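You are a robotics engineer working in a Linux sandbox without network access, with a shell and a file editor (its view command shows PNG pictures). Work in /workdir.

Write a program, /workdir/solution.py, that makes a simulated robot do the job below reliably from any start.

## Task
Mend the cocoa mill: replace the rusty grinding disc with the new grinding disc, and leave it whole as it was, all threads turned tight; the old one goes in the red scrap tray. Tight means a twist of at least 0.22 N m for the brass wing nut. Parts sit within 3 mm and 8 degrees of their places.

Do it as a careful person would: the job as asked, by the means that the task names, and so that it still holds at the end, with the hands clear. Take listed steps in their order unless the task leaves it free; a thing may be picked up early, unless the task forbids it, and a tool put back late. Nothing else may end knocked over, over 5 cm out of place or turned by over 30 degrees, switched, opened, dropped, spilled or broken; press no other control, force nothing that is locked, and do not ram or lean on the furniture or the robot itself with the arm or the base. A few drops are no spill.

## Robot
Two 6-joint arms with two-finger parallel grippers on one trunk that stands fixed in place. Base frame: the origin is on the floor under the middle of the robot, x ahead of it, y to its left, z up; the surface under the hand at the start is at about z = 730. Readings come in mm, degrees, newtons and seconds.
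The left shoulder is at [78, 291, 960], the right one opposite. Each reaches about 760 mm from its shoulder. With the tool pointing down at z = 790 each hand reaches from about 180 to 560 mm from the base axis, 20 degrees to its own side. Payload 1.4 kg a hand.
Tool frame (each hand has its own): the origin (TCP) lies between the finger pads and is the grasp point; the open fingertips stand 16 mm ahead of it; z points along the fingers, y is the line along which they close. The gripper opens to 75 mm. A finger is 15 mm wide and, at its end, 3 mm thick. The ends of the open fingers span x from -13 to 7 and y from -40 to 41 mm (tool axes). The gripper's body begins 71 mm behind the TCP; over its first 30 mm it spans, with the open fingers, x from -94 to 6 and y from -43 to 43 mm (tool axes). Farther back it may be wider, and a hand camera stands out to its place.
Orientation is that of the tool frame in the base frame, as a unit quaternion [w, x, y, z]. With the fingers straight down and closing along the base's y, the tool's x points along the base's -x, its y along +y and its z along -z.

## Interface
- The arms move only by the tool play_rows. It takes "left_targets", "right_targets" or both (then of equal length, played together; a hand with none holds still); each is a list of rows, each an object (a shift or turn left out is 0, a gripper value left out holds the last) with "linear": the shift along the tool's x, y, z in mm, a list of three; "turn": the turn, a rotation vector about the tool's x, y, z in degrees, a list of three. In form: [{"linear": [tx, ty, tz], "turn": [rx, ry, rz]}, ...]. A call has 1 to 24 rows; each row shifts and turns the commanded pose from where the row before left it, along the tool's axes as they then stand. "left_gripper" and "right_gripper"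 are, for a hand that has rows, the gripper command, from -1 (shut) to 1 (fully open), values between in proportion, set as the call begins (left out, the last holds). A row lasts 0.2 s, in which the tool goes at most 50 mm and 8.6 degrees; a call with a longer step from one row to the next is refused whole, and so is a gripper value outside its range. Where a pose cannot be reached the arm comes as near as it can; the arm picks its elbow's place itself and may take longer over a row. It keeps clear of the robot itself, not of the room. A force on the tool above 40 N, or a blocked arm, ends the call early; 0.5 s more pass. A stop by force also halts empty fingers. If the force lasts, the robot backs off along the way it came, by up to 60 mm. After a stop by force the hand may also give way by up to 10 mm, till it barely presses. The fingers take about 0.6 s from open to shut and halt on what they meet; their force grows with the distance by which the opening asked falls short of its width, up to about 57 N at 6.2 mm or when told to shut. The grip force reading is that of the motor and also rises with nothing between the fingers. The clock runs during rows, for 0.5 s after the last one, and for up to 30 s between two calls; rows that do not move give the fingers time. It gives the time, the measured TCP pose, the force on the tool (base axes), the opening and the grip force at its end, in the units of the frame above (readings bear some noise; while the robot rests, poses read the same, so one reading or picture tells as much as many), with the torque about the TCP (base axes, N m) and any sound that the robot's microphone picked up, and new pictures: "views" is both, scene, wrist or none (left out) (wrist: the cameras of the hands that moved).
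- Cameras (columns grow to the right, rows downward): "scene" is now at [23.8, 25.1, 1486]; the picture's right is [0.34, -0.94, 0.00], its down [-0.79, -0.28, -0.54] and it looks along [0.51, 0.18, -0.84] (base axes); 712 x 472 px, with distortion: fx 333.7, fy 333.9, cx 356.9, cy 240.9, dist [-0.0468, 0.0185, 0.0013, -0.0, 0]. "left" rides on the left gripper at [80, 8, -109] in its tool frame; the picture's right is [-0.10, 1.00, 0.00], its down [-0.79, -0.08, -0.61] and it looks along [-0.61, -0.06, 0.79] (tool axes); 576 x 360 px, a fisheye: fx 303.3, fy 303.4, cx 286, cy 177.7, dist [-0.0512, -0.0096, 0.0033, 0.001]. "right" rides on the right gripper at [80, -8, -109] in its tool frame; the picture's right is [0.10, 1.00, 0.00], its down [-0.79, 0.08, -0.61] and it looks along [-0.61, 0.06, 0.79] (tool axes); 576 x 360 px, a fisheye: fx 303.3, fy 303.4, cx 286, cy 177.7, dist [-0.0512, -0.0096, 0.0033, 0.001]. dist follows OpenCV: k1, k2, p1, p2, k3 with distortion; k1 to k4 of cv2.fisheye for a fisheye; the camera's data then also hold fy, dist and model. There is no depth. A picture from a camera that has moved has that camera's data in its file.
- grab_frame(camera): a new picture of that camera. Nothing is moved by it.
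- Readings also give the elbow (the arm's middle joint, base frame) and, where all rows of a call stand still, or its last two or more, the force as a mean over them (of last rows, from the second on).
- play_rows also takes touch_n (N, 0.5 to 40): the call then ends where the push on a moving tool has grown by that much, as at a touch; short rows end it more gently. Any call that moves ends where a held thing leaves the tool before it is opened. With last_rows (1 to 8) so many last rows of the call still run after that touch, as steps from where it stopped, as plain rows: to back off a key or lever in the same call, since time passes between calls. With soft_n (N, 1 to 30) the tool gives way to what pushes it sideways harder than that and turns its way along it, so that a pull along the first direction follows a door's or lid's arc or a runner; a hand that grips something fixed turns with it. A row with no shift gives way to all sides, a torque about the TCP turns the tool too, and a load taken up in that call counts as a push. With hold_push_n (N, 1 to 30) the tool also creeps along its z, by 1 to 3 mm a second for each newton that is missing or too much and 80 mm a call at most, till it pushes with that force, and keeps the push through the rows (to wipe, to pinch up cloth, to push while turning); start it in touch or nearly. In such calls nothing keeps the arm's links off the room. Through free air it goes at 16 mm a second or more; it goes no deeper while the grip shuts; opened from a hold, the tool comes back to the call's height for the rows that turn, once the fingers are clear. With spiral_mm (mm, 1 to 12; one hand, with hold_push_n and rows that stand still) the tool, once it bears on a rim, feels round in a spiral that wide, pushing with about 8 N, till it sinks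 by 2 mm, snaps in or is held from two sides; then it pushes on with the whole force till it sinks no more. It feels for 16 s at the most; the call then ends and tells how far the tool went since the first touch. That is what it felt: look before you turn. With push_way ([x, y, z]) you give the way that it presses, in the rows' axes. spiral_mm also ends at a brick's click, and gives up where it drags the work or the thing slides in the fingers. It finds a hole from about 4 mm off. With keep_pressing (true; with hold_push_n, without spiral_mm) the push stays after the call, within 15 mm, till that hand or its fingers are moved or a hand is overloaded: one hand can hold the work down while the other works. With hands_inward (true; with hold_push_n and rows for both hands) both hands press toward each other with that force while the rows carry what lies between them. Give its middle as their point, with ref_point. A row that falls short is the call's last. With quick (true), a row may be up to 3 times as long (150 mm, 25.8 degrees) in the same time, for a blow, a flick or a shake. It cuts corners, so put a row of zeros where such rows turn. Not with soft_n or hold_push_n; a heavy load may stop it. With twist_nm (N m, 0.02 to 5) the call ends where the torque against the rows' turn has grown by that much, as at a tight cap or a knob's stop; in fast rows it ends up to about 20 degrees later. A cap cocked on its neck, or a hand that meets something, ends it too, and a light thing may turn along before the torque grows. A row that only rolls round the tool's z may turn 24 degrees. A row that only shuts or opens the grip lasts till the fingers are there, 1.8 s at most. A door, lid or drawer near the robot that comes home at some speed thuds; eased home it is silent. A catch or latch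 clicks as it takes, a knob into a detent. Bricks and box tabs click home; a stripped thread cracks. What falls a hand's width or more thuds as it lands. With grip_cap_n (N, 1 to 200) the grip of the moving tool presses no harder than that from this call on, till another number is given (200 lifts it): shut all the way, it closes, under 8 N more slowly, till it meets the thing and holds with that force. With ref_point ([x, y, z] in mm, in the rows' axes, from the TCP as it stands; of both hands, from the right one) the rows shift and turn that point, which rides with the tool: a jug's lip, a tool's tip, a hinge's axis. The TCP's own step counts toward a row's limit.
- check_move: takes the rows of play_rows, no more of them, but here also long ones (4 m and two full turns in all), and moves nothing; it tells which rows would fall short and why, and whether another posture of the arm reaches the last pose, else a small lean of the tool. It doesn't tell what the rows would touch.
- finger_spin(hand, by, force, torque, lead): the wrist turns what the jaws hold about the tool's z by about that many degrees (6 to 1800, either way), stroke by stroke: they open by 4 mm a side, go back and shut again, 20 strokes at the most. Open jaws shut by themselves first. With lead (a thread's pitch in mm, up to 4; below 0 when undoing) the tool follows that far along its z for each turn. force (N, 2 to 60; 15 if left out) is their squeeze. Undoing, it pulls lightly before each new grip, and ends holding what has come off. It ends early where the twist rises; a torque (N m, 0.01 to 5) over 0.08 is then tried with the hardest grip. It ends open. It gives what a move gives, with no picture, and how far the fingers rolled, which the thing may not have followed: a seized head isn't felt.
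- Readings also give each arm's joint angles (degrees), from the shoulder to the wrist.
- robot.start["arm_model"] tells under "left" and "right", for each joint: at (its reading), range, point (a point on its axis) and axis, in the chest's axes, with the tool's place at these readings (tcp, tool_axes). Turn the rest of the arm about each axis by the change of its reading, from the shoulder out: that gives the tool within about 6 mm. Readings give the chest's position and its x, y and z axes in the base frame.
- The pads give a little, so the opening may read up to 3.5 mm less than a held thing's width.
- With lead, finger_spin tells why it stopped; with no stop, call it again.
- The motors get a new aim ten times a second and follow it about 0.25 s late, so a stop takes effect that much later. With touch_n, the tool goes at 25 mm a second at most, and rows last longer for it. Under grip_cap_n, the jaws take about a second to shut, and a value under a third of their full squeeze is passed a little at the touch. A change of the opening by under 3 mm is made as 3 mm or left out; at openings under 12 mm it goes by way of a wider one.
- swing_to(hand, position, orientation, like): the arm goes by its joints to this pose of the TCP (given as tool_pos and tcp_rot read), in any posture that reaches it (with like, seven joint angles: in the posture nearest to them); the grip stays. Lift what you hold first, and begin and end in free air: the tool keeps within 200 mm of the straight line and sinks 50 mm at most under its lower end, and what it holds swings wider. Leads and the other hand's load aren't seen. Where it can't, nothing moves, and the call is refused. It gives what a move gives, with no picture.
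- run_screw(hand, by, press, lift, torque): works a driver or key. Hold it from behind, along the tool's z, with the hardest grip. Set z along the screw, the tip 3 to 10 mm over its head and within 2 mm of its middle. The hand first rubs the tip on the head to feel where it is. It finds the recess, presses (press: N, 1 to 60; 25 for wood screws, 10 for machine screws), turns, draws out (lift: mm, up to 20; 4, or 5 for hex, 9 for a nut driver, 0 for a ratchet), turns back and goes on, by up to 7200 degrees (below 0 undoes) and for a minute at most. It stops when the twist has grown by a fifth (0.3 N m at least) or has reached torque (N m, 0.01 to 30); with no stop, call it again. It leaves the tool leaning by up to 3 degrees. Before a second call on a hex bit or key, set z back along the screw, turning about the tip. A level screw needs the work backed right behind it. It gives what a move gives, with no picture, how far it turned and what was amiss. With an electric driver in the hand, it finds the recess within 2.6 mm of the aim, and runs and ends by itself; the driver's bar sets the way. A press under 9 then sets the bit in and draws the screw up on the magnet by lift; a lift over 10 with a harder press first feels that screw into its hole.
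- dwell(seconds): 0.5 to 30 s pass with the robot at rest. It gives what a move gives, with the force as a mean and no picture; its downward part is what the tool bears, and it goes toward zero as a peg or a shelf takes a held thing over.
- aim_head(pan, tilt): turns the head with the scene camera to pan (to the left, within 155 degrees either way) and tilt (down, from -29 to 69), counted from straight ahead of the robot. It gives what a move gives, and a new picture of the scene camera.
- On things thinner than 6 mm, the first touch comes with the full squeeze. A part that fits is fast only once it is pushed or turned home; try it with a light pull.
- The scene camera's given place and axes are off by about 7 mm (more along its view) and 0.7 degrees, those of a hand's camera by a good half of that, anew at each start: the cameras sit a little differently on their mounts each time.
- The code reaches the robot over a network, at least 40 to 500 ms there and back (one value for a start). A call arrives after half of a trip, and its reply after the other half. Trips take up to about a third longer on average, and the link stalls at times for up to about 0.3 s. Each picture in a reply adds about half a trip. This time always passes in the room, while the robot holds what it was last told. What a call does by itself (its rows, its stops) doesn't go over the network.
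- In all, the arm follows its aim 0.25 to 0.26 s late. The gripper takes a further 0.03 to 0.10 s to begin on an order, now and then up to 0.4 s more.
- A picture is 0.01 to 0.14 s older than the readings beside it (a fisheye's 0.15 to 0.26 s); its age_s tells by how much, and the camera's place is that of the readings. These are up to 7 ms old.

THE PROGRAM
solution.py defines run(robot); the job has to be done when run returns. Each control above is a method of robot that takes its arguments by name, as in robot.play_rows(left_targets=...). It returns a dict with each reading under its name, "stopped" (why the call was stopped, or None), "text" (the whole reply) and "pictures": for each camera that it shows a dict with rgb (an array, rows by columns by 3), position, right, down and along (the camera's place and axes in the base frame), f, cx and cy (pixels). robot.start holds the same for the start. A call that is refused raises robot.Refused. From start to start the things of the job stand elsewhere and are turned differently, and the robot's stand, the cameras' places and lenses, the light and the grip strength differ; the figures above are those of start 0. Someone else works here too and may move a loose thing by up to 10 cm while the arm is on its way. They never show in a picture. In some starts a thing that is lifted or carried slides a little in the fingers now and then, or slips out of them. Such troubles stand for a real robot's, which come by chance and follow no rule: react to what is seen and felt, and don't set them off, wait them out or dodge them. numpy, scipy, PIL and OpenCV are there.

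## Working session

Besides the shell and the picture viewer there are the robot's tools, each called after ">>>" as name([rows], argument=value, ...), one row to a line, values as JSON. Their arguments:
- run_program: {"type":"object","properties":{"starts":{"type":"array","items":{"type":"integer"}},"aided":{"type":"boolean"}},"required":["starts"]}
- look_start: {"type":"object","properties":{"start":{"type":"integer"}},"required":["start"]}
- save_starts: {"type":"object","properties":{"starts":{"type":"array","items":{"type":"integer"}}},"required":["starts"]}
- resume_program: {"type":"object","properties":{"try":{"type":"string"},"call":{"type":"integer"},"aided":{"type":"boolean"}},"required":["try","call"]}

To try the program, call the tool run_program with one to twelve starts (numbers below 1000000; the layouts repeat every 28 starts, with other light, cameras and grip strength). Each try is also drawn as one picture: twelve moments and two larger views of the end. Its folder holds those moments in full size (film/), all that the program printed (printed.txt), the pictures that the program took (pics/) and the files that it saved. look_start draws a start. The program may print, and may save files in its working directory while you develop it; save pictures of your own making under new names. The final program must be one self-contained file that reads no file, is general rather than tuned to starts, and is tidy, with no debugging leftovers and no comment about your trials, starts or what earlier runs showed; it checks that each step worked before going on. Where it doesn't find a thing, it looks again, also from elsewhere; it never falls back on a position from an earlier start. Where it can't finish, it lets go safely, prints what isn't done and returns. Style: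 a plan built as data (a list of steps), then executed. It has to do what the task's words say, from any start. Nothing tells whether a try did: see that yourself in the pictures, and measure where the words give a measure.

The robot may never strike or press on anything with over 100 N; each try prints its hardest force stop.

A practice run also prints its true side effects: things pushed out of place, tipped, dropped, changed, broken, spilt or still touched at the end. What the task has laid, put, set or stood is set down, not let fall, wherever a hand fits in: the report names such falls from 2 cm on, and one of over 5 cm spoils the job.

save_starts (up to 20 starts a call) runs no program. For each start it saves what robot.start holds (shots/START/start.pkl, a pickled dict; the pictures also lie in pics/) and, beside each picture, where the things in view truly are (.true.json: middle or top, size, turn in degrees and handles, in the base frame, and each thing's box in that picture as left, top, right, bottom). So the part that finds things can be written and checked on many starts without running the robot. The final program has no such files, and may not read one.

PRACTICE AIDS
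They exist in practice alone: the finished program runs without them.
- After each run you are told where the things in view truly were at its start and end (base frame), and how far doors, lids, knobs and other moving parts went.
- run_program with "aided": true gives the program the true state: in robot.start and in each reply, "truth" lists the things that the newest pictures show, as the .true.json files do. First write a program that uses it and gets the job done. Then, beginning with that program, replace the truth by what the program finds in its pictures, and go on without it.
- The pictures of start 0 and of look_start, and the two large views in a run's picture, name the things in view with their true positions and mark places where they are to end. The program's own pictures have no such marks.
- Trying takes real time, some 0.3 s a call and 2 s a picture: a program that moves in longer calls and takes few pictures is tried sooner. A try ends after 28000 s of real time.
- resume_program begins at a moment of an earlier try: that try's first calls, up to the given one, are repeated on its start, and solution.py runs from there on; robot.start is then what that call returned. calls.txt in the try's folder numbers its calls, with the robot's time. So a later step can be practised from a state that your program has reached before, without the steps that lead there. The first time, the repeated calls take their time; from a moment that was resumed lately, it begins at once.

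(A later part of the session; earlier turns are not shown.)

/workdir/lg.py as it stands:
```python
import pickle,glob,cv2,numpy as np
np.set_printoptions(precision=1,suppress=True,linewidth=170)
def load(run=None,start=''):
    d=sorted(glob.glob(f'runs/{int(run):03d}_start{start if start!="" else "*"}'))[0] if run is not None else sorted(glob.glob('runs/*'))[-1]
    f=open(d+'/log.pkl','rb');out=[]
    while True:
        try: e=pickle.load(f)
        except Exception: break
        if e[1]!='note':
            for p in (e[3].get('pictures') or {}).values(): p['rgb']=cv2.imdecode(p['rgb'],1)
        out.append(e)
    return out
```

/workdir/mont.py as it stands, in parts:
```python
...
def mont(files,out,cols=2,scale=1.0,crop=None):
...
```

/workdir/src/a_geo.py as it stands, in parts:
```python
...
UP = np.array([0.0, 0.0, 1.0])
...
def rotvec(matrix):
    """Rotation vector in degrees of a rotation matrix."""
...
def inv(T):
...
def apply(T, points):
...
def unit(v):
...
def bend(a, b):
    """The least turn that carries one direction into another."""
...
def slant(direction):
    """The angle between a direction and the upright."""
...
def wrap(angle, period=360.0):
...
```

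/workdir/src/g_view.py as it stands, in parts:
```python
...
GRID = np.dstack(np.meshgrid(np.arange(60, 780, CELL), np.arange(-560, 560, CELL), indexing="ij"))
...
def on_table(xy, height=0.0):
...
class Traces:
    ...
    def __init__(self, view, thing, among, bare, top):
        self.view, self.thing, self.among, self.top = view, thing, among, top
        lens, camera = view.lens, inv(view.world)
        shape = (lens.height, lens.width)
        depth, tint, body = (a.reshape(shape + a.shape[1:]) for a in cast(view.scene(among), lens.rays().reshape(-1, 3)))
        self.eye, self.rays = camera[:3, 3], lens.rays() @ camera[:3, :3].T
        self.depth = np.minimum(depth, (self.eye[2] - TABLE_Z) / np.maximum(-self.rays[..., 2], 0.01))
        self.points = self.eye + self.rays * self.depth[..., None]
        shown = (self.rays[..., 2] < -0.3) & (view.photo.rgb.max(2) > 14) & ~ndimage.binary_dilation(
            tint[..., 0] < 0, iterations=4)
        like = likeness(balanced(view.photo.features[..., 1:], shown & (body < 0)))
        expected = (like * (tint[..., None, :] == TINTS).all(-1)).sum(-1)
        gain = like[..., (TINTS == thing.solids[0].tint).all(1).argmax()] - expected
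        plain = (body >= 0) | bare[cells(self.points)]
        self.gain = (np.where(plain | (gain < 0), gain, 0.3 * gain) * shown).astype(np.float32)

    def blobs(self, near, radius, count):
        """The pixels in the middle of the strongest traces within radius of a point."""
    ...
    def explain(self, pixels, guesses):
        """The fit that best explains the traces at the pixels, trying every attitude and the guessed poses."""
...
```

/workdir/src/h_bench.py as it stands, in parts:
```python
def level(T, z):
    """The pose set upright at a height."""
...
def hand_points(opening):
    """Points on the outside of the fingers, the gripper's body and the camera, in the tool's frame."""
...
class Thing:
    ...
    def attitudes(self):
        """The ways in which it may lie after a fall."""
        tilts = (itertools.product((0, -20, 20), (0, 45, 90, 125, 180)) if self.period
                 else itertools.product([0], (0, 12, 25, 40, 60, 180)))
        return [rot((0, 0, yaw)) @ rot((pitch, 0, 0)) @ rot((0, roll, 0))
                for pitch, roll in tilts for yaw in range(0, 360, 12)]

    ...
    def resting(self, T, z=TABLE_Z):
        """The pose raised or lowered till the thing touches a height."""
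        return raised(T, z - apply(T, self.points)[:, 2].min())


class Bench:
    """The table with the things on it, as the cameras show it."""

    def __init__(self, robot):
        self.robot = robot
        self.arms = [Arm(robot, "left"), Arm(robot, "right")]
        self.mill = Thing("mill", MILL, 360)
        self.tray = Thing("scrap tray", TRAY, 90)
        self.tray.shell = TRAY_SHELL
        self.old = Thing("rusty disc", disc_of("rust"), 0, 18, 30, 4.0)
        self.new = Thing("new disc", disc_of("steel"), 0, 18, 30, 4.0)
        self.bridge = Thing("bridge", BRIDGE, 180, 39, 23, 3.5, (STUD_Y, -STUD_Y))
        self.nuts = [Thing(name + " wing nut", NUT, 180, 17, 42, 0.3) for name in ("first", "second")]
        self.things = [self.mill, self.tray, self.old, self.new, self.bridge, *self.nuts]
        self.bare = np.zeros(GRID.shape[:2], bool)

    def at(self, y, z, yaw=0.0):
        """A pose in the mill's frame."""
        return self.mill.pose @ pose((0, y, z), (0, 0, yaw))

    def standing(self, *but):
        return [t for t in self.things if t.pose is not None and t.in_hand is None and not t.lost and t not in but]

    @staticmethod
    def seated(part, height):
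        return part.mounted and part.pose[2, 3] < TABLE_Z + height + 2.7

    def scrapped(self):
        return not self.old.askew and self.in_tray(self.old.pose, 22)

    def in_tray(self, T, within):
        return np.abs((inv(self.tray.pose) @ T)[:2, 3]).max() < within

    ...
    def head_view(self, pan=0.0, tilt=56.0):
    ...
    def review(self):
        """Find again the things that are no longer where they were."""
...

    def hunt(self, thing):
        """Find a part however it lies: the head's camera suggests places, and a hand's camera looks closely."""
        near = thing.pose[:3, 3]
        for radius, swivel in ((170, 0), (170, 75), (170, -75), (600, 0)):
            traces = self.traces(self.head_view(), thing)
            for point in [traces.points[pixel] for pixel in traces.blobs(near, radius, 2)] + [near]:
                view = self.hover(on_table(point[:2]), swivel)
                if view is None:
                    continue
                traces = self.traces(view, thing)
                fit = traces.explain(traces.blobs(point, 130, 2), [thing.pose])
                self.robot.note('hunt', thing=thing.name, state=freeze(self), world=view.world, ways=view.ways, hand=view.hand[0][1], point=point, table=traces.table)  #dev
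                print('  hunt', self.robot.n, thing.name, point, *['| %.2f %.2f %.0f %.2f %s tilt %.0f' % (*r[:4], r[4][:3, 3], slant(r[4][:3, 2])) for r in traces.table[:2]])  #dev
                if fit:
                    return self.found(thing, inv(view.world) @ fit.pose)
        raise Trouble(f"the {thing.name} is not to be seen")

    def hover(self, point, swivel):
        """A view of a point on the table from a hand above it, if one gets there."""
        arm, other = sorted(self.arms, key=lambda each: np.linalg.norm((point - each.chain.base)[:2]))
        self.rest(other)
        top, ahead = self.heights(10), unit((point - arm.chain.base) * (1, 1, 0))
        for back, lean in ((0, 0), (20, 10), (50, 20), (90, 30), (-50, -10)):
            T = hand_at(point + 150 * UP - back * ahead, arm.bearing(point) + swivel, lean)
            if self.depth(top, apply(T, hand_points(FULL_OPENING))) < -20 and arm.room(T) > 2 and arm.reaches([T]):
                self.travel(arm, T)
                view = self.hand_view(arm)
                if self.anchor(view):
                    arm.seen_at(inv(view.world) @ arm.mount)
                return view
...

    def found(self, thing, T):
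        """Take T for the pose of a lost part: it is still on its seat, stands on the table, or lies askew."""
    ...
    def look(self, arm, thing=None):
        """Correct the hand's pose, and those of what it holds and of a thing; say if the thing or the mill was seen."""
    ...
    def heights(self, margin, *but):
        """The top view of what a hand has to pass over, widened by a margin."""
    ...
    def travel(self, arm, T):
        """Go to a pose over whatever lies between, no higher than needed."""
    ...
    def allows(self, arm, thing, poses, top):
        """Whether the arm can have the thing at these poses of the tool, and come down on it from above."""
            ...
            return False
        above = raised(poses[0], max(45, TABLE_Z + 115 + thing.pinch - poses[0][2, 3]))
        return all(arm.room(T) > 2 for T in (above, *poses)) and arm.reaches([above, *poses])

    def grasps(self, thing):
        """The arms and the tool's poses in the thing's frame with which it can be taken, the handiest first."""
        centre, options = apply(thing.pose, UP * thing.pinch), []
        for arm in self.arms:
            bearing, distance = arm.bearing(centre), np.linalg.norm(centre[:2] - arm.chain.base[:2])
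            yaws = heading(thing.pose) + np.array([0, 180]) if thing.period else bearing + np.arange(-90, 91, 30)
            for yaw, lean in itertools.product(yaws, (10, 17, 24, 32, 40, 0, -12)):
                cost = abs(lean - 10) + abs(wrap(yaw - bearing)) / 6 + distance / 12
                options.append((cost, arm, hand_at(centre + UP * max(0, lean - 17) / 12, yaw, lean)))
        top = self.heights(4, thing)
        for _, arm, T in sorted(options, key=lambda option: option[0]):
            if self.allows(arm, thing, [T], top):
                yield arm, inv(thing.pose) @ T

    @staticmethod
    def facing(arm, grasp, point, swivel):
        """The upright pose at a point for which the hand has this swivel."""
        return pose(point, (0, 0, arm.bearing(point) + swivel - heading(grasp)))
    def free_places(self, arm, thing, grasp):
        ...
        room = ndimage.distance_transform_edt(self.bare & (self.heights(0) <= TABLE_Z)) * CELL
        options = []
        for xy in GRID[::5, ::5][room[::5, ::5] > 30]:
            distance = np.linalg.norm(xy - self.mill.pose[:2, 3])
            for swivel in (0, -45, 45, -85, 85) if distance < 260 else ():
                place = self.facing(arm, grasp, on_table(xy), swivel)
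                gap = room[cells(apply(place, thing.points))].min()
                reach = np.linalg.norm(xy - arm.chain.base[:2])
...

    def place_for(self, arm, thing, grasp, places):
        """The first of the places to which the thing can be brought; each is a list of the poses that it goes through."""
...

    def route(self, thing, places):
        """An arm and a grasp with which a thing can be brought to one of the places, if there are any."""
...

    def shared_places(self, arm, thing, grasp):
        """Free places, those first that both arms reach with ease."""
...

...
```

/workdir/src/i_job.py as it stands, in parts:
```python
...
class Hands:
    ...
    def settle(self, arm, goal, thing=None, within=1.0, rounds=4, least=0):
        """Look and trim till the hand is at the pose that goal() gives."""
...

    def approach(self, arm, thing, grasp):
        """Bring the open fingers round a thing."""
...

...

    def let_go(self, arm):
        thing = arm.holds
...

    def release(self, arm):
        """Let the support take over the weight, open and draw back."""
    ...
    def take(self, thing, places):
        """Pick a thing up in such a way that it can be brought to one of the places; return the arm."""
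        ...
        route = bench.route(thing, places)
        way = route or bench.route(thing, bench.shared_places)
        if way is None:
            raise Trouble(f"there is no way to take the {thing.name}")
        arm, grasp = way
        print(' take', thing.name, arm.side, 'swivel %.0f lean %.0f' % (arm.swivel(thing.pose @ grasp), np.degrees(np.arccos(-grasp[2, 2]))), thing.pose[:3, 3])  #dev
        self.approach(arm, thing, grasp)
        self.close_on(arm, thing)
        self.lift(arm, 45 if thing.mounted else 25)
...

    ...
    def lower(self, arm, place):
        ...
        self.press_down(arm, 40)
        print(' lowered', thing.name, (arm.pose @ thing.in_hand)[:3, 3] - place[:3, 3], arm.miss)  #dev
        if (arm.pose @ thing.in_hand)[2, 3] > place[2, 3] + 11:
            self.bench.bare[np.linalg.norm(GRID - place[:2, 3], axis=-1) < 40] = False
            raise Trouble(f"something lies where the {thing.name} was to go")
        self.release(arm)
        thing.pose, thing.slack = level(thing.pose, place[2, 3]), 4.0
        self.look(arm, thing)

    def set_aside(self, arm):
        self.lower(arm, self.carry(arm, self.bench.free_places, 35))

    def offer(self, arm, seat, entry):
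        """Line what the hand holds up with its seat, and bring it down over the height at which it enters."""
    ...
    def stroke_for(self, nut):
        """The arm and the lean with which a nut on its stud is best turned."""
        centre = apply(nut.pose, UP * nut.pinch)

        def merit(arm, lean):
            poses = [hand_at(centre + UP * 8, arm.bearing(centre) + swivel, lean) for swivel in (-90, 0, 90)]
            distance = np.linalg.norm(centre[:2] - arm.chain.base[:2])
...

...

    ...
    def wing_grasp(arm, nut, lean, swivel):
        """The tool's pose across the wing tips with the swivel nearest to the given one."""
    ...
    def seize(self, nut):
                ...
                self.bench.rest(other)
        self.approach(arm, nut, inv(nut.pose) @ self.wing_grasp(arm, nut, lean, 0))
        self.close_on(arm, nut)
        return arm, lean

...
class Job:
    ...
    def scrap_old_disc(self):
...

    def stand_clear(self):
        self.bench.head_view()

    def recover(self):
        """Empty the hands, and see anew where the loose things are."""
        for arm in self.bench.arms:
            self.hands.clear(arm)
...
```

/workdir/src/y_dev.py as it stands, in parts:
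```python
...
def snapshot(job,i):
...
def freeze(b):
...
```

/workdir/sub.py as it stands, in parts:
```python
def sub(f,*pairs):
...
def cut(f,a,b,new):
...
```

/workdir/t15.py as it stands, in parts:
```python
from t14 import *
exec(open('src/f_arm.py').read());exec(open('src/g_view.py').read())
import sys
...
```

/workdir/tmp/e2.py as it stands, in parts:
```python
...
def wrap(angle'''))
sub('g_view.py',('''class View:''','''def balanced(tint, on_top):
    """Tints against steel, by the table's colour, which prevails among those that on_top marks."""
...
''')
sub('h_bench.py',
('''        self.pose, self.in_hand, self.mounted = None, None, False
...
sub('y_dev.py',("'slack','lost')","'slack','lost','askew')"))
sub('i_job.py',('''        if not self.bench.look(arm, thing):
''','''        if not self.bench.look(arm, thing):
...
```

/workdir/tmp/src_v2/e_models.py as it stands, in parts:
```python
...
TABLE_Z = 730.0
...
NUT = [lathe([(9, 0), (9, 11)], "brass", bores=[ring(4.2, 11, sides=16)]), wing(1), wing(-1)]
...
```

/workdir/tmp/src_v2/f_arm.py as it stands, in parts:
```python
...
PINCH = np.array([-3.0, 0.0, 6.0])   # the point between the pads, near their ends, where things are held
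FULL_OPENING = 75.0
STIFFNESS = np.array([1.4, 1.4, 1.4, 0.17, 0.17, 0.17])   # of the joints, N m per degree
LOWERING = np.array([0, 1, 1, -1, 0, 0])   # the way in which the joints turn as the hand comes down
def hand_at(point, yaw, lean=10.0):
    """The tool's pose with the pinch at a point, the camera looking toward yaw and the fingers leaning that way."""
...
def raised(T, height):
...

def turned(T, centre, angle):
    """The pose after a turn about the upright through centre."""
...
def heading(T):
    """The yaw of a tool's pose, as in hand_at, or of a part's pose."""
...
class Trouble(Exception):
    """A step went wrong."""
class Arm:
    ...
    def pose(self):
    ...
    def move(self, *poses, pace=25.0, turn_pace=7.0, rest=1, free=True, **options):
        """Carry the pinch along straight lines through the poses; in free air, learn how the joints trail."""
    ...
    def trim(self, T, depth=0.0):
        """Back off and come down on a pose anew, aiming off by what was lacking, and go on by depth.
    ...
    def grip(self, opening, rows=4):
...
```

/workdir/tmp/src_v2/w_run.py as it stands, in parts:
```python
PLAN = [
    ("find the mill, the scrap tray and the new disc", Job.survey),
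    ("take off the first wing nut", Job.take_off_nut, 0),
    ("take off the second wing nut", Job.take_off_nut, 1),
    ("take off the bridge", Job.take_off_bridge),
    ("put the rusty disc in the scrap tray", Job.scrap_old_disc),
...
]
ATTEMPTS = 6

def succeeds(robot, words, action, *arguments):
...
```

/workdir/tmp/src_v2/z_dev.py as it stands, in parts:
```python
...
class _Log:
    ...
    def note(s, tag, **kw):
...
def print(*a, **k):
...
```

View /workdir/tmp/a.png

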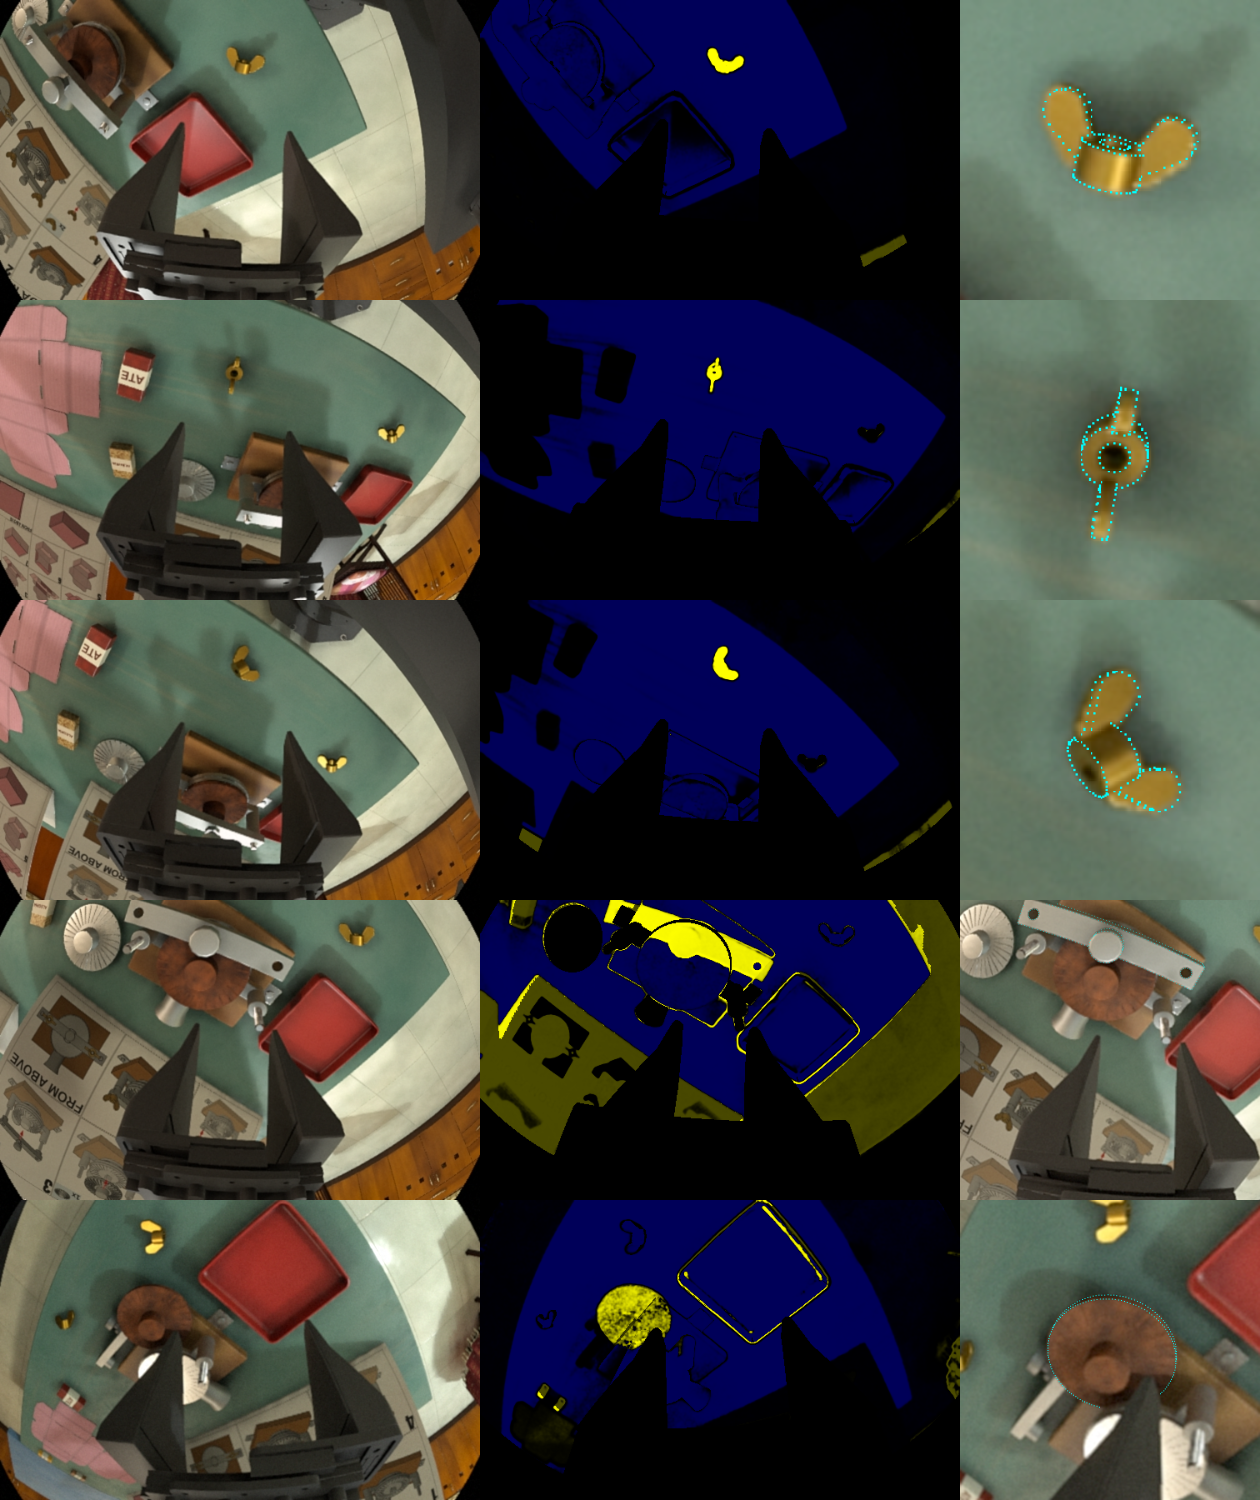

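```bash
cd /workdir && cat > tmp/e3.py <<'EOF'
import sys; sys.path.insert(0,'/workdir')
from sub import *
sub('g_view.py',('0.3 * gain) * shown','0.15 * gain) * shown'))
sub('h_bench.py',('(0, 12, 25, 40, 60, 180)','(0, 12, 25, 40, 60)'),
('''        return raised(T, z - apply(T, self.points)[:, 2].min())
''','''        return raised(T, z - apply(T, self.points)[:, 2].min())

    @property
    def flat(self):
        """Whether it is a tipped nut, whose wings only fingertips that touch the ground can take."""
        return self.askew and self.solids is NUT and slant(self.pose[:3, 2]) > 60

    def grip_pose(self, yaw, lean):
        """The tool's pose for holding it, with the yaw nearest to the given one."""
        centre = apply(self.pose, UP * self.pinch)
        if self.period:
            yaw += wrap(heading(self.pose) - yaw, 180)
        T = hand_at(centre + UP * max(0, lean - 17) / 12, yaw, lean)
        if not self.askew:
            return T
        across, axis = T[:3, 1], self.pose[:3, 2]
        if not self.flat:
            line = self.pose[:3, 1] * (self.pose[:3, 1] @ across) if self.period else across - axis * (axis @ across)
            T = pose(centre, bend(across, line)) @ pose(-centre) @ T
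        tip = min(apply(T, FINGERTIP), key=lambda corner: corner[2])
        ground = max(TABLE_Z, apply(self.pose, self.points)[:, 2].min()) + 2.5
        return pose((*centre[:2], ground) - tip) @ T if self.flat else raised(T, max(0, ground - tip[2]))

    def footing(self, grasp):
        """Its pose on the table, as nearly upright as a hand with this grasp can set it."""
        hand = hand_points(self.width + 22)
        hand = apply(grasp, hand[hand[:, 2] < -20])
        poses = [self.resting(pose(turn=share * rotvec(bend(-grasp[:3, 2], UP)))) for share in np.linspace(0, 1, 40)]
        return next((T for T in poses if apply(T, hand)[:, 2].min() > TABLE_Z + 8), poses[-1])
'''),
('''                place = self.facing(arm, grasp, on_table(xy), swivel)
''','''                place = self.facing(arm, footing @ grasp, (*xy, 0), swivel) @ footing
'''),
('''        options = []
        for xy in GRID''','''        footing, options = thing.footing(grasp), []
        for xy in GRID'''),
('''        above = raised(poses[0], max(45, TABLE_Z + 115 + thing.pinch - poses[0][2, 3]))''','''        above = raised(poses[0], max(45, TABLE_Z + 115 + thing.pinch - poses[0][2, 3]))'''),
)
sub('f_arm.py',('FULL_OPENING = 75.0\n','FINGERTIP = np.array([[5.7, 0.0, 14.6], [-6.3, 0.0, 14.6]])   # its two corners\nFULL_OPENING = 75.0\n'),
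('''def turned(T, centre''','''def over(T, height):
    """The tool's pose drawn back upward, square to the line along which it closes."""
    return pose(height * unit(UP - T[:3, 1] * T[2, 1])) @ T


def turned(T, centre'''))
cut('h_bench.py','    def grasps(self','    @staticmethod\n    def facing','''    def grasps(self, thing):
        """The arms, yaws and leans with which a thing can be taken, the handiest first."""
        centre, options = apply(thing.pose, UP * thing.pinch), []
        leans = (10, 17, 24, 32, 40, 0, -12) + (-20, -28, -34) * thing.askew
        for arm in self.arms:
            bearing, distance = arm.bearing(centre), np.linalg.norm(centre[:2] - arm.chain.base[:2])
            yaws = heading(thing.pose) + np.array([0, 180]) if thing.period else bearing + np.arange(-90, 91, 30)
            for yaw, lean in itertools.product(yaws, leans):
                awkward = max(0, slant(-thing.grip_pose(yaw, lean)[:3, 2] @ thing.pose[:3, :3]) - 58)
                cost = abs(lean - 10) + abs(wrap(yaw - bearing)) / 6 + distance / 12 + 3 * awkward
                options.append((cost, arm, yaw, lean))
        top = self.heights(4, thing)
        for _, arm, yaw, lean in sorted(options, key=lambda option: option[0]):
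            if self.allows(arm, thing, [thing.grip_pose(yaw, lean)], top):
                yield arm, yaw, lean

''')
cut('h_bench.py','    def route(self','    def shared_places','''    def route(self, thing, places, any_grasp=False):
        """An arm, yaw and lean with which a thing can be brought to one of the places, if there are any."""
        for arm, yaw, lean in self.grasps(thing):
            grasp = inv(thing.pose) @ thing.grip_pose(yaw, lean)
            handy = slant(-grasp[:3, 2]) < 42 and grasp[2, 0] < 0.26
            if (handy or any_grasp) and self.place_for(arm, thing, grasp, places) is not None:
                return arm, yaw, lean
        return None

''')
cut('h_bench.py','    def hunt(self','    def hover(','''    def hunt(self, thing):
        """Find a part however it lies: close by, where the head's camera shows traces of it, then from the sides."""
        near = thing.pose[:3, 3]
        for radius, swivel in ((0, 0), (200, 0), (200, 75), (200, -75), (600, 0)):
            points = [near] if swivel or not radius else []
            if radius:
                traces = self.traces(self.head_view(), thing)
                points = [traces.points[pixel] for pixel in traces.blobs(near, radius, 2)] + points
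            for point in points:
                T = self.inspect(thing, point, swivel, thing.pose)
                if T is not None and np.linalg.norm((T[:3, 3] - point)[:2]) > 45:
                    T = self.inspect(thing, T[:3, 3], 0, T)
                if T is not None:
                    return self.found(thing, T)
        raise Trouble(f"the {thing.name} is not to be seen")

    def inspect(self, thing, point, swivel, guess):
        """The pose of a lost part, if a hand above a point sees it."""
        view = self.hover(on_table(point[:2]), swivel)
        if view is None:
            return None
        traces = self.traces(view, thing)
        fit = traces.explain(traces.blobs(point, 150, 2), [guess])
        self.robot.note('hunt', thing=thing.name, state=freeze(self), world=view.world, ways=view.ways, hand=view.hand[0][1], point=point, table=traces.table)  #dev
        print('  hunt', self.robot.n, thing.name, point, *['| %.2f %.2f %.0f %.2f %s tilt %.0f' % (*r[:4], r[4][:3, 3], slant(r[4][:3, 2])) for r in traces.table[:1]], bool(fit))  #dev
        return inv(view.world) @ fit.pose if fit else None

''')
cut('i_job.py','    def approach(self','    def let_go(','''    def approach(self, arm, thing, yaw, lean):
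        """Bring the open fingers round a thing."""
        def at(height):
            return over(thing.grip_pose(yaw, lean), height)

        arm.grip(thing.width + 22, 2)
        planned = at(0)
        for _ in range(4):
            self.bench.travel(arm, at(45))
            self.look(arm, thing)
            change = inv(planned) @ at(0)
            if np.linalg.norm(change[:3, 3]) > 25 or np.linalg.norm(rotvec(change[:3, :3])) > 20:
                raise Trouble(f"the {thing.name} has been moved")
            if np.linalg.norm((arm.pinch - apply(at(45), PINCH))[:2]) < 15:
                break
        arm.move(at(40), at(14), pace=10)
        self.settle(arm, lambda: at(14), thing, within=4, rounds=1)
        height = 4 * thing.flat
        arm.move(at(height), pace=4, rest=2)
        self.settle(arm, lambda: at(height), thing, within=1.5, rounds=3)
        if thing.flat:
            arm.trim(at(height), 13)
            self.look(arm, thing)
            print('  flat', self.bench.robot.n, arm.pinch - apply(at(0), PINCH), 'tips', apply(arm.pose, FINGERTIP)[:, 2].min() - TABLE_Z, 'nut', apply(thing.pose, thing.points)[:, 2].min() - TABLE_Z)  #dev

    def close_on(self, arm, thing):
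        arm.grip(0)
        if abs(arm.width - thing.width) > 4:
            thing.lost = True
            raise Trouble(f"the fingers have missed the {thing.name}")
        arm.holds, thing.in_hand, thing.askew = thing, inv(arm.pose) @ thing.pose, False

''')
sub('i_job.py',('''bench.route(thing, bench.shared_places)''','''bench.route(thing, bench.shared_places, any_grasp=True)'''),
('''        arm, grasp = way
        print(' take', thing.name, arm.side, 'swivel %.0f lean %.0f' % (arm.swivel(thing.pose @ grasp), np.degrees(np.arccos(-grasp[2, 2]))), thing.pose[:3, 3])  #dev
        self.approach(arm, thing, grasp)
''','''        arm, yaw, lean = way
        print(' take', self.bench.robot.n, thing.name, arm.side, 'swivel %.0f lean %.0f' % (arm.swivel(thing.grip_pose(yaw, lean)), lean), thing.pose[:3, 3], 'askew %.0f' % slant(thing.pose[:3, 2]) if thing.askew else '')  #dev
        self.approach(arm, thing, yaw, lean)
'''),
('''        self.release(arm)
        thing.pose, thing.slack = level(thing.pose, place[2, 3]), 4.0
        self.look(arm, thing)
''','''        self.release(arm)
        thing.pose, thing.slack = level(thing.pose, apply(place, thing.points)[:, 2].min()), 4.0
        if slant(place[:3, 2]) > 10:
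            thing.lost = True
            self.bench.hunt(thing)
        else:
            self.look(arm, thing)
'''),
("arm.miss)  #dev\n        if (arm.pose","arm.miss, 'tilt %.0f lean %.0f' % (slant(place[:3, 2]), slant(-arm.pose[:3, 2])))  #dev\n        if (arm.pose"),
('''        self.approach(arm, nut, inv(nut.pose) @ self.wing_grasp(arm, nut, lean, 0))
''','''        self.approach(arm, nut, heading(self.wing_grasp(arm, nut, lean, 0)), lean)
'''),
('''        centre = apply(nut.pose, UP * nut.pinch)
        yaw = arm.bearing(centre) + swivel
        return hand_at(centre, yaw + wrap(heading(nut.pose) - yaw, 180), lean)
''','''        return nut.grip_pose(arm.bearing(nut.pose[:3, 3]) + swivel, lean)
'''),
('''    def stand_clear(self):
        self.bench.head_view()
''','''    def stand_clear(self):
        self.bench.review()
        if not self.bench.scrapped():
            self.scrap_old_disc()
            self.bench.head_view()
'''))
sub('w_run.py',('ATTEMPTS = 6','ATTEMPTS = 10'))
EOF
python3 tmp/e3.py && cat > src/x8.py <<'EOF'
def right_test(job):
    b,h=job.bench,job.hands
    rng=np.random.default_rng(SEED+int(b.mill.pose[0,3]*100))
    def truth(thing):
        tr=[t for t in b.robot.truth if thing.name.split()[-1] in t['name'] and thing.name[:3] in t['name']+'fir sec']
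        return [(t['centre'],t['tilt']) for t in sorted(tr,key=lambda t:np.linalg.norm(t['centre']-thing.pose[:3,3]))[:1]]
    for k,name in enumerate(DROPS):
        thing=[t for t in b.things if t.name.startswith(name)][0]
        if thing.lost or thing.askew: continue
        try:
            arm=h.take(thing,b.free_places)
            a=arm.pinch; tgt=b.at(rng.uniform(-64,64),0)[:3,3] if np.linalg.norm((a-b.mill.pose[:3,3])[:2])>90 else b.place_for(arm,thing,inv(thing.in_hand),b.free_places)[:3,3]
            p=a+(tgt-a)*rng.uniform(*FRAC); p[2]=TABLE_Z+thing.pinch+rng.uniform(*HIGH)
            T=hand_at(p,heading(arm.pose),10);T=pose(p,rng.normal(0,TILT,3))@pose(-p)@T
            b.travel(arm,T);arm.grip(75);h.let_go(arm);thing.lost=True
        except (Trouble,b.robot.Refused) as t: print('Could not drop',name,t)
        any(succeeds(b.robot,'recover',job.recover) for _ in range(2))
        print('The mill: drop',b.robot.n,name,thing.pose[:3,3],'tilt %.0f pitch %.0f'%(slant(thing.pose[:3,2]),90-slant(thing.pose[:3,1])),truth(thing))
        for _ in range(5):
            if thing.lost or not thing.askew: break
            snapshot(job,STEP)
            succeeds(b.robot,'right it',lambda:h.set_aside(h.take(thing,b.free_places)))
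            any(succeeds(b.robot,'recover',job.recover) for _ in range(2))
            print('The mill:   now',b.robot.n,name,thing.pose[:3,3],'tilt %.0f'%slant(thing.pose[:3,2]),truth(thing))
PLAN[STEP:]=[('drop',right_test)]
EOF
sh res.sh 18 7 301 "STOP=True;STEP=3;SEED=0;FRAC=(.1,.9);HIGH=(110,130);TILT=9;DROPS=['first','second','second','first','second','bridge','bridge','bridge']" src/x8.py
```

```text
018_start7
```

>>> resume_program(try="018_start7", call=301, aided=true)

```text
start 7: the program ran to its end; ended at 1520 s after 471 calls; force stops 0; side effects: none; picture: runs/020_start7/film.png
truly, at the start (base frame, mm): new grinding disc middle [494.0, -281.0, 742.0], turned -7.0 degrees; mill bridge middle [440.0, -139.0, 819.0], turned -90.0 degrees; brass wing nut middle [440.0, -75.0, 830.0], turned -90.0 degrees; brass wing nut middle [440.0, -203.0, 830.0], turned -90.0 degrees; rusty grinding disc middle [440.0, -139.0, 788.0], turned -90.0 degrees; red scrap tray top [440.0, 36.0, 734.0], turned -90.0 degrees; quince paste middle [340.0, -369.0, 739.0], turned 174.0 degrees; red scrap tray middle [440.0, 36.0, 741.0], turned -90.0 degrees; pink gift box left inner wall middle [370.0, -446.0, 731.0], turned to 0.0 degrees (shut 90.0, open 0.0); amaranth bar middle [480.0, -379.0, 739.0], turned -173.0 degrees; pink gift box left wall top middle [370.0, -474.0, 731.0], turned to 0.0 degrees (shut 90.0, open 0.0); pink gift box left front ear middle [292.0, -507.0, 731.0], turned to -0.0 degrees (shut 90.0, open 0.0); pink gift box left outer wall middle [370.0, -502.0, 731.0], turned to -0.0 degrees (shut 90.0, open 0.0); pink gift box left back ear middle [448.0, -507.0, 731.0], turned to 0.0 degrees (shut 90.0, open 0.0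); pink gift box left lid wing middle [530.0, -517.0, 731.0], turned to 0.0 degrees (shut 90.0, open 0.0); pink gift box front wall middle [291.0, -614.0, 731.0], turned to 0.0 degrees (shut 90.0, open 0.0)
truly, at the end (base frame, mm): new grinding disc middle [494.0, -281.0, 742.0], turned -7.0 degrees; mill bridge middle [531.0, -13.0, 741.0], turned -100.0 degrees; brass wing nut middle [233.0, -86.0, 739.0], turned -90.0 degrees; brass wing nut middle [332.0, -61.0, 741.0], turned 158.0 degrees; rusty grinding disc middle [440.0, -139.0, 788.0], turned -90.0 degrees; red scrap tray top [440.0, 36.0, 734.0], turned -90.0 degrees; pink gift box right outer wall middle [370.0, -726.0, 731.0], turned to -0.0 degrees (shut 90.0, open 0.0); pink gift box right front ear middle [292.0, -721.0, 731.0], turned to -0.0 degrees (shut 90.0, open 0.0); pink gift box right wall top middle [370.0, -754.0, 731.0], turned to 0.0 degrees (shut 90.0, open 0.0); pink gift box right inner wall middle [370.0, -782.0, 731.0], turned to 0.0 degrees (shut 90.0, open 0.0); pink gift box middle [370.0, -614.0, 731.0], turned -90.0 degrees; pink gift box front wall middle [291.0, -614.0, 731.0], turned to 0.0 degrees (shut 90.0, open 0.0); pink gift box right back ear middle [448.0, -721.0, 731.0], turned to 0.0 degrees (shut 90.0, open 0.0); coconut bar middle [340.0, -859.0, 739.0], turned -175.0 degrees; pink gift box back wall middle [449.0, -614.0, 731.0], turned to -0.0 degrees (shut 90.0, open 0.0); milk fudge middle [480.0, -849.0, 739.0], turned 176.0 degrees
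truly, parts that move: pink gift box left inner wall turns from 90 (shut) to 0 (open) degrees: 0 at the start, 0 to 0 on the way, 0 at the end; pink gift box left wall top turns from 90 (shut) to 0 (open) degrees: 0 at the start, 0 to 0 on the way, 0 at the end; pink gift box left front ear turns from 90 (shut) to 0 (open) degrees: -0 at the start, -0 to -0 on the way, -0 at the end; pink gift box left outer wall turns from 90 (shut) to 0 (open) degrees: -0 at the start, -0 to -0 on the way, -0 at the end; pink gift box left back ear turns from 90 (shut) to 0 (open) degrees: 0 at the start, 0 to 0 on the way, 0 at the end; pink gift box left lid wing turns from 90 (shut) to 0 (open) degrees: 0 at the start, 0 to 0 on the way, 0 at the end; pink gift box front wall turns from 90 (shut) to 0 (open) degrees: 0 at the start, 0 to 0 on the way, 0 at the end; pink gift box back wall turns from 90 (shut) to 0 (open) degrees: -0 at the start, -0 to -0 on the way, -0 at the end
no place for the first wing nut
The mill:   now 383 first [301.2 -75.1 786.3] tilt 121 [([318.0, -82.0, 781.0], 121)]
Could not drop second there is no way to take the second wing nut
Could not recover: there is no place for the first wing nut
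Could not recover: there is no place for the first wing nut
The mill: drop 395 second [ 311.7 -155.1  730. ] tilt 0 pitch 0 [([323.0, -167.0, 741.0], 0)]
Could not drop second there is no way to take the second wing nut
Could not recover: there is no place for the first wing nut
Could not recover: there is no place for the first wing nut
The mill: drop 407 second [ 311.7 -155.1  730. ] tilt 0 pitch 0 [([323.0, -167.0, 741.0], 0)]
Could not drop first the first wing nut is not in the hand as it should be
The mill: drop 448 first [234.8 -72.7 743.1] tilt 93 pitch 18 [([233.0, -86.0, 739.0], 90)]
Could not right it: there is no way to take the first wing nut
The mill:   now 455 first [234.8 -72.7 743.1] tilt 93 [([233.0, -86.0, 739.0], 90)]
Could not right it: there is no way to take the first wing nut
The mill:   now 459 first [234.8 -72.7 743.1] tilt 93 [([233.0, -86.0, 739.0], 90)]
Could not right it: there is no way to take the first wing nut
The mill:   now 463 first [234.8 -72.7 743.1] tilt 93 [([233.0, -86.0, 739.0], 90)]
Could not right it: there is no way to take the first wing nut
The mill:   now 467 first [234.8 -72.7 743.1] tilt 93 [([233.0, -86.0, 739.0], 90)]
Could not right it: there is no way to take the first wing nut
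The mill:   now 471 first [234.8 -72.7 743.1] tilt 93 [([233.0, -86.0, 739.0], 90)]
The mill: drop 508 second [ 311.1 -270.8  736.2] tilt 88 pitch -14 [([326.0, -292.0, 739.0], 90)]
Could not right it: the second wing nut had to be set down for a better grasp
The mill:   now 569 second [322.8 -49.  730. ] tilt 0 [([332.0, -61.0, 741.0], 0)]
The mill: drop 596 bridge [ 337.9 -195.3  741.9] tilt 61 pitch -2 [([370.0, -205.0, 750.0], 60)]
Could not right it: the bridge is not in the hand as it should be
Could not recover: the bridge is not in the hand as it should be
Could not recover: the bridge is not in the hand as it should be
The mill:   now 630 bridge [ 339.2 -196.8  758.7] tilt 59 [([577.0, -24.0, 801.0], 14)]
Could not drop bridge the bridge is not in the hand as it should be
Could not recover: the bridge is not to be seen
Could not recover: the bridge is not to be seen
The mill: drop 772 bridge [ 327.6 -197.9  822.1] tilt 83 pitch -0 [([531.0, -13.0, 741.0], 88)]
The mill is mended.
```

```bash
cd /workdir; grep -v "review\|at call" runs/020_start7/dev.txt | cut -c1-170 | awk '!seen[$0]++' | head -90
```

```text
== step 3 drop call 301
 take 308 first wing nut right swivel -0 lean 10 [313.6 -80.9 730. ] 
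  hunt 331 first wing nut [410.8 -84.2 841.9] | 1.32 0.82 260 0.44 [304.5 -76.2 751. ] tilt 123 True
  hunt 334 first wing nut [304.5 -76.2 751. ] | 1.22 0.73 352 0.47 [303.1 -74.9 745.7] tilt 120 True
The mill: drop 334 first [303.1 -74.9 745.7] tilt 120 pitch -5 [([322.0, -81.0, 738.0], 120)]
== step 3 drop call 334
 take 356 first wing nut left swivel -92 lean 40 [303.1 -74.9 745.7] askew 120
  flat 374 [-1.9  0.4 -2.7] tips -0.23235128669045935 nut -2.0273715279920452
Could not right it: there is no place for the first wing nut
Could not recover: there is no place for the first wing nut
The mill:   now 383 first [301.2 -75.1 786.3] tilt 121 [([318.0, -82.0, 781.0], 121)]
Could not drop second there is no way to take the second wing nut
The mill: drop 395 second [ 311.7 -155.1  730. ] tilt 0 pitch 0 [([323.0, -167.0, 741.0], 0)]
The mill: drop 407 second [ 311.7 -155.1  730. ] tilt 0 pitch 0 [([323.0, -167.0, 741.0], 0)]
 take 431 first wing nut left swivel -91 lean 32 [297.4 -75.6 835.9] 
Could not drop first the first wing nut is not in the hand as it should be
  hunt 445 first wing nut [299.9 -72.5 866. ] | 1.28 0.78 591 0.82 [235.2 -73.7 741.5] tilt 90 True
  hunt 448 first wing nut [235.2 -73.7 741.5] | 1.29 0.79 597 0.83 [234.8 -72.7 743.1] tilt 93 True
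The mill: drop 448 first [234.8 -72.7 743.1] tilt 93 pitch 18 [([233.0, -86.0, 739.0], 90)]
== step 3 drop call 448
Could not right it: there is no way to take the first wing nut
The mill:   now 455 first [234.8 -72.7 743.1] tilt 93 [([233.0, -86.0, 739.0], 90)]
== step 3 drop call 455
The mill:   now 459 first [234.8 -72.7 743.1] tilt 93 [([233.0, -86.0, 739.0], 90)]
== step 3 drop call 459
The mill:   now 463 first [234.8 -72.7 743.1] tilt 93 [([233.0, -86.0, 739.0], 90)]
== step 3 drop call 463
The mill:   now 467 first [234.8 -72.7 743.1] tilt 93 [([233.0, -86.0, 739.0], 90)]
== step 3 drop call 467
The mill:   now 471 first [234.8 -72.7 743.1] tilt 93 [([233.0, -86.0, 739.0], 90)]
 take 475 second wing nut right swivel -1 lean 10 [ 311.7 -155.1  730. ] 
  hunt 500 second wing nut [ 361.5 -123.6  843.5] | -759.07 0.21 -1519 -0.79 [ 356.2 -124.7  843.8] tilt 21 False
  hunt 508 second wing nut [ 315.9 -281.   730. ] | 1.26 0.76 484 0.71 [ 311.1 -270.8  736.2] tilt 88 True
The mill: drop 508 second [ 311.1 -270.8  736.2] tilt 88 pitch -14 [([326.0, -292.0, 739.0], 90)]
== step 3 drop call 508
 take 535 second wing nut right swivel -83 lean -20 [ 311.1 -270.8  736.2] askew 88
  flat 546 [-1.7 -0.6  2.1] tips 5.386229074812263 nut 0.7765073098510129
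 lowered second wing nut [-0.2  4.3  4.7] [-0.2  4.   6.9] tilt 19 lean 54
  hunt 564 second wing nut [299.1 -44.3 730. ] | 1.31 0.81 340 0.54 [322.8 -49.  730. ] tilt 1 True
Could not right it: the second wing nut had to be set down for a better grasp
The mill:   now 569 second [322.8 -49.  730. ] tilt 0 [([332.0, -61.0, 741.0], 0)]
 take 573 bridge right swivel -26 lean 10 [ 430.5 -129.8  796. ] 
  hunt 596 bridge [ 350.3 -199.3  856.9] | 1.18 0.69 3057 0.77 [ 337.9 -195.3  741.9] tilt 61 True
The mill: drop 596 bridge [ 337.9 -195.3  741.9] tilt 61 pitch -2 [([370.0, -205.0, 750.0], 60)]
== step 3 drop call 596
 take 609 bridge right swivel -17 lean 10 [ 337.9 -195.3  741.9] askew 61
Could not right it: the bridge is not in the hand as it should be
Could not recover: the bridge is not in the hand as it should be
The mill:   now 630 bridge [ 339.2 -196.8  758.7] tilt 59 [([577.0, -24.0, 801.0], 14)]
 take 642 bridge right swivel -15 lean -12 [ 339.2 -196.8  758.7] 
Could not drop bridge the bridge is not in the hand as it should be
  hunt 656 bridge [ 327.6 -197.9  822.1] | 0.72 0.45 135 0.04 [200.7 -65.1 738.7] tilt 22 False
  hunt 664 bridge [438.  -85.4 775.1] | 0.68 0.23 599 0.15 [ 616.9 -236.8  867.6] tilt 79 False
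  hunt 667 bridge [ 394.5 -156.8  775.2] | 0.74 0.41 158 0.08 [430.9 124.1 767.1] tilt 60 False
  hunt 676 bridge [438.  -85.4 775. ] | 1.16 0.67 1503 0.61 [547.3 -10.  741.6] tilt 93 True
  hunt 679 bridge [547.3 -10.  741.6] | 0.78 0.64 336 0.07 [546.8  -7.  741.7] tilt 89 False
  hunt 682 bridge [ 392.4 -153.7  779.4] | 0.73 0.27 611 0.14 [ 206.1 -149.6  827.1] tilt 81 False
  hunt 685 bridge [ 327.6 -197.9  822.1] | 0.71 0.30 791 0.13 [ 207.6 -212.2  872.4] tilt 134 False
  hunt 693 bridge [438.  -85.4 775. ] | 0.71 0.23 801 0.21 [608.5  40.9 860.5] tilt 61 False
  hunt 696 bridge [ 394.4 -156.8  775.2] | 0.65 0.17 411 0.21 [ 177.5 -413.   775.7] tilt 92 False
  hunt 699 bridge [ 327.6 -197.9  822.1] | 0.73 0.23 990 0.12 [ 192.2 -176.2  875.1] tilt 89 False
  hunt 706 bridge [ 360.9 -461.1  730. ] | 0.64 0.14 1041 0.14 [ 299.5 -487.7  777. ] tilt 41 False
  hunt 710 bridge [ 338.1 -737.   730. ] | 0.60 0.10 1044 0.15 [ 366.6 -682.6  775.5] tilt 15 False
Could not recover: the bridge is not to be seen
  hunt 718 bridge [ 327.6 -197.9  822.1] | 0.64 0.45 79 0.03 [201.3 -63.2 737.9] tilt 23 False
  hunt 726 bridge [441.3 -85.6 773.9] | 0.67 0.24 572 0.14 [ 620.6 -230.3  868.8] tilt 78 False
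  hunt 729 bridge [388.7 -14.1 751. ] | 0.65 0.17 546 0.13 [578.2 -81.5 830.9] tilt 20 False
  hunt 738 bridge [437.9 -85.4 775.2] | 1.14 0.64 1483 0.59 [547.8  -9.9 742. ] tilt 96 True
  hunt 741 bridge [547.8  -9.9 742. ] | 0.74 0.63 276 0.06 [547.3  -7.6 741.4] tilt 88 False
  hunt 744 bridge [ 391.2 -151.8  776.7] | 0.74 0.24 767 0.14 [ 241.4 -182.5  841.3] tilt 94 False
  hunt 747 bridge [ 327.6 -197.9  822.1] | 0.67 0.46 386 0.08 [ 215.  -200.5  767.6] tilt 28 False
  hunt 755 bridge [438.  -85.4 775.1] | 0.77 0.27 850 0.21 [605.   61.3 856. ] tilt 38 False
  hunt 758 bridge [ 392.4 -153.7  779.4] | 0.70 0.20 494 0.19 [ 225.4 -357.1  808.6] tilt 127 False
  hunt 761 bridge [ 327.6 -197.9  822.1] | 0.74 0.24 985 0.12 [ 192.3 -173.5  874.3] tilt 88 False
  hunt 768 bridge [ 360.8 -461.1  730. ] | 0.65 0.23 878 0.14 [ 305.6 -487.8  774.8] tilt 29 False
  hunt 772 bridge [ 337.9 -736.9  730. ] | 0.61 0.11 1033 0.15 [ 365.9 -684.2  775.1] tilt 21 False
The mill: drop 772 bridge [ 327.6 -197.9  822.1] tilt 83 pitch -0 [([531.0, -13.0, 741.0], 88)]
The mill is mended.
```

```bash
cd /workdir && python3 t21.py 20 7 609 630 | cut -c1-120; python3 t16.py 20 613 617 | head -5; python3 - <<'EOF'
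from lg import *
from mont import mont
import cv2
L=load(20,7)
ims=[np.ascontiguousarray(list(e[3]['pictures'].values())[0]['rgb'][...,::-1]) for e in L if e[1]=='grab_frame' and 612<=e[0]<=630]
mont(ims[:1]+ims[-5:],'tmp/b.png',3,0.8)
EOF
```

```text
609 check r n=2 t=0.0
610 play_ r n=2 t=1105.7 [ 254.2 -399.6  953.1] w44.9 g0 F[-3.4  0.5 -2.8]
611 play_ r n=24 t=1111.1 [ 369.9 -204.8  818.5] w44.9 g0 F[-4.  -3.1 -0.1]
612 play_ r n=4 t=1112.5 [ 374.7 -196.5  812.1] w44.9 g0 F[-1.8 -0.6  2.8]
613 grab_ r n=0 t=0.0
      note 0.67/467 bridge 0.73 [-1.3 -1.9  1.3]
614 play_ r n=5 t=1115.0 [ 378.4 -197.5  781.5] w44.9 g0 F[0.3 0.1 2.7]
615 grab_ r n=0 t=0.0
      note 0.64/399 bridge 0.71 [-0.4  0.8  0.5]
616 play_ r n=6 t=1117.5 [ 381.7 -197.6  771.4] w44.9 g0 F[0.2 0.7 3.6]
617 grab_ r n=0 t=0.0
      note 0.63/370 bridge 0.69 [0.2 0.1 0.8]
618 play_ r n=4 t=1119.7 [ 381.7 -197.5  771.3] w22.9 g54 F[-1.2  0.9  4.1]
619 play_ r n=8 t=1121.9 [ 382.4 -198.2  793.1] w22.9 g54 F[-0.5  0.9 -7.9]
620 grab_ r n=0 t=0.0
      note 0.61/384 held 0.61 [-1.1  0.4 -3.2]
621 check r n=2 t=0.0
622 play_ r n=24 t=1128.8 [546.1 -23.  863.2] w22.9 g54 F[-5.3 -5.7 -2.6]
623 play_ r n=5 t=1130.4 [564.5  -7.9 832. ] w22.9 g54 F[-5.8 -4.7 -1.7]
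624 grab_ r n=0 t=0.0
625 play_ r n=3 t=1132.2 [564.7  -7.6 832.3] w22.9 g54 F[-5.4 -4.5 -1.8]
626 play_ r n=6 t=1134.0 [564.4  -8.2 837.4] w22.9 g54 F[ 2.2 -1.2 -5.6]
627 grab_ r n=0 t=0.0
628 play_ r n=3 t=1135.8 [564.4  -7.9 837.9] w22.9 g54 F[ 1.8  0.1 -6.5]
629 play_ r n=6 t=1137.6 [564.2  -8.1 843.3] w22.9 g54 F[ 1.3 -0.1 -6.4]
630 grab_ r n=0 t=0.0
613 0.67/467 bridge 0.73 [-1.3 -1.9  1.3]
617 0.63/370 bridge 0.69 [0.2 0.1 0.8]
```

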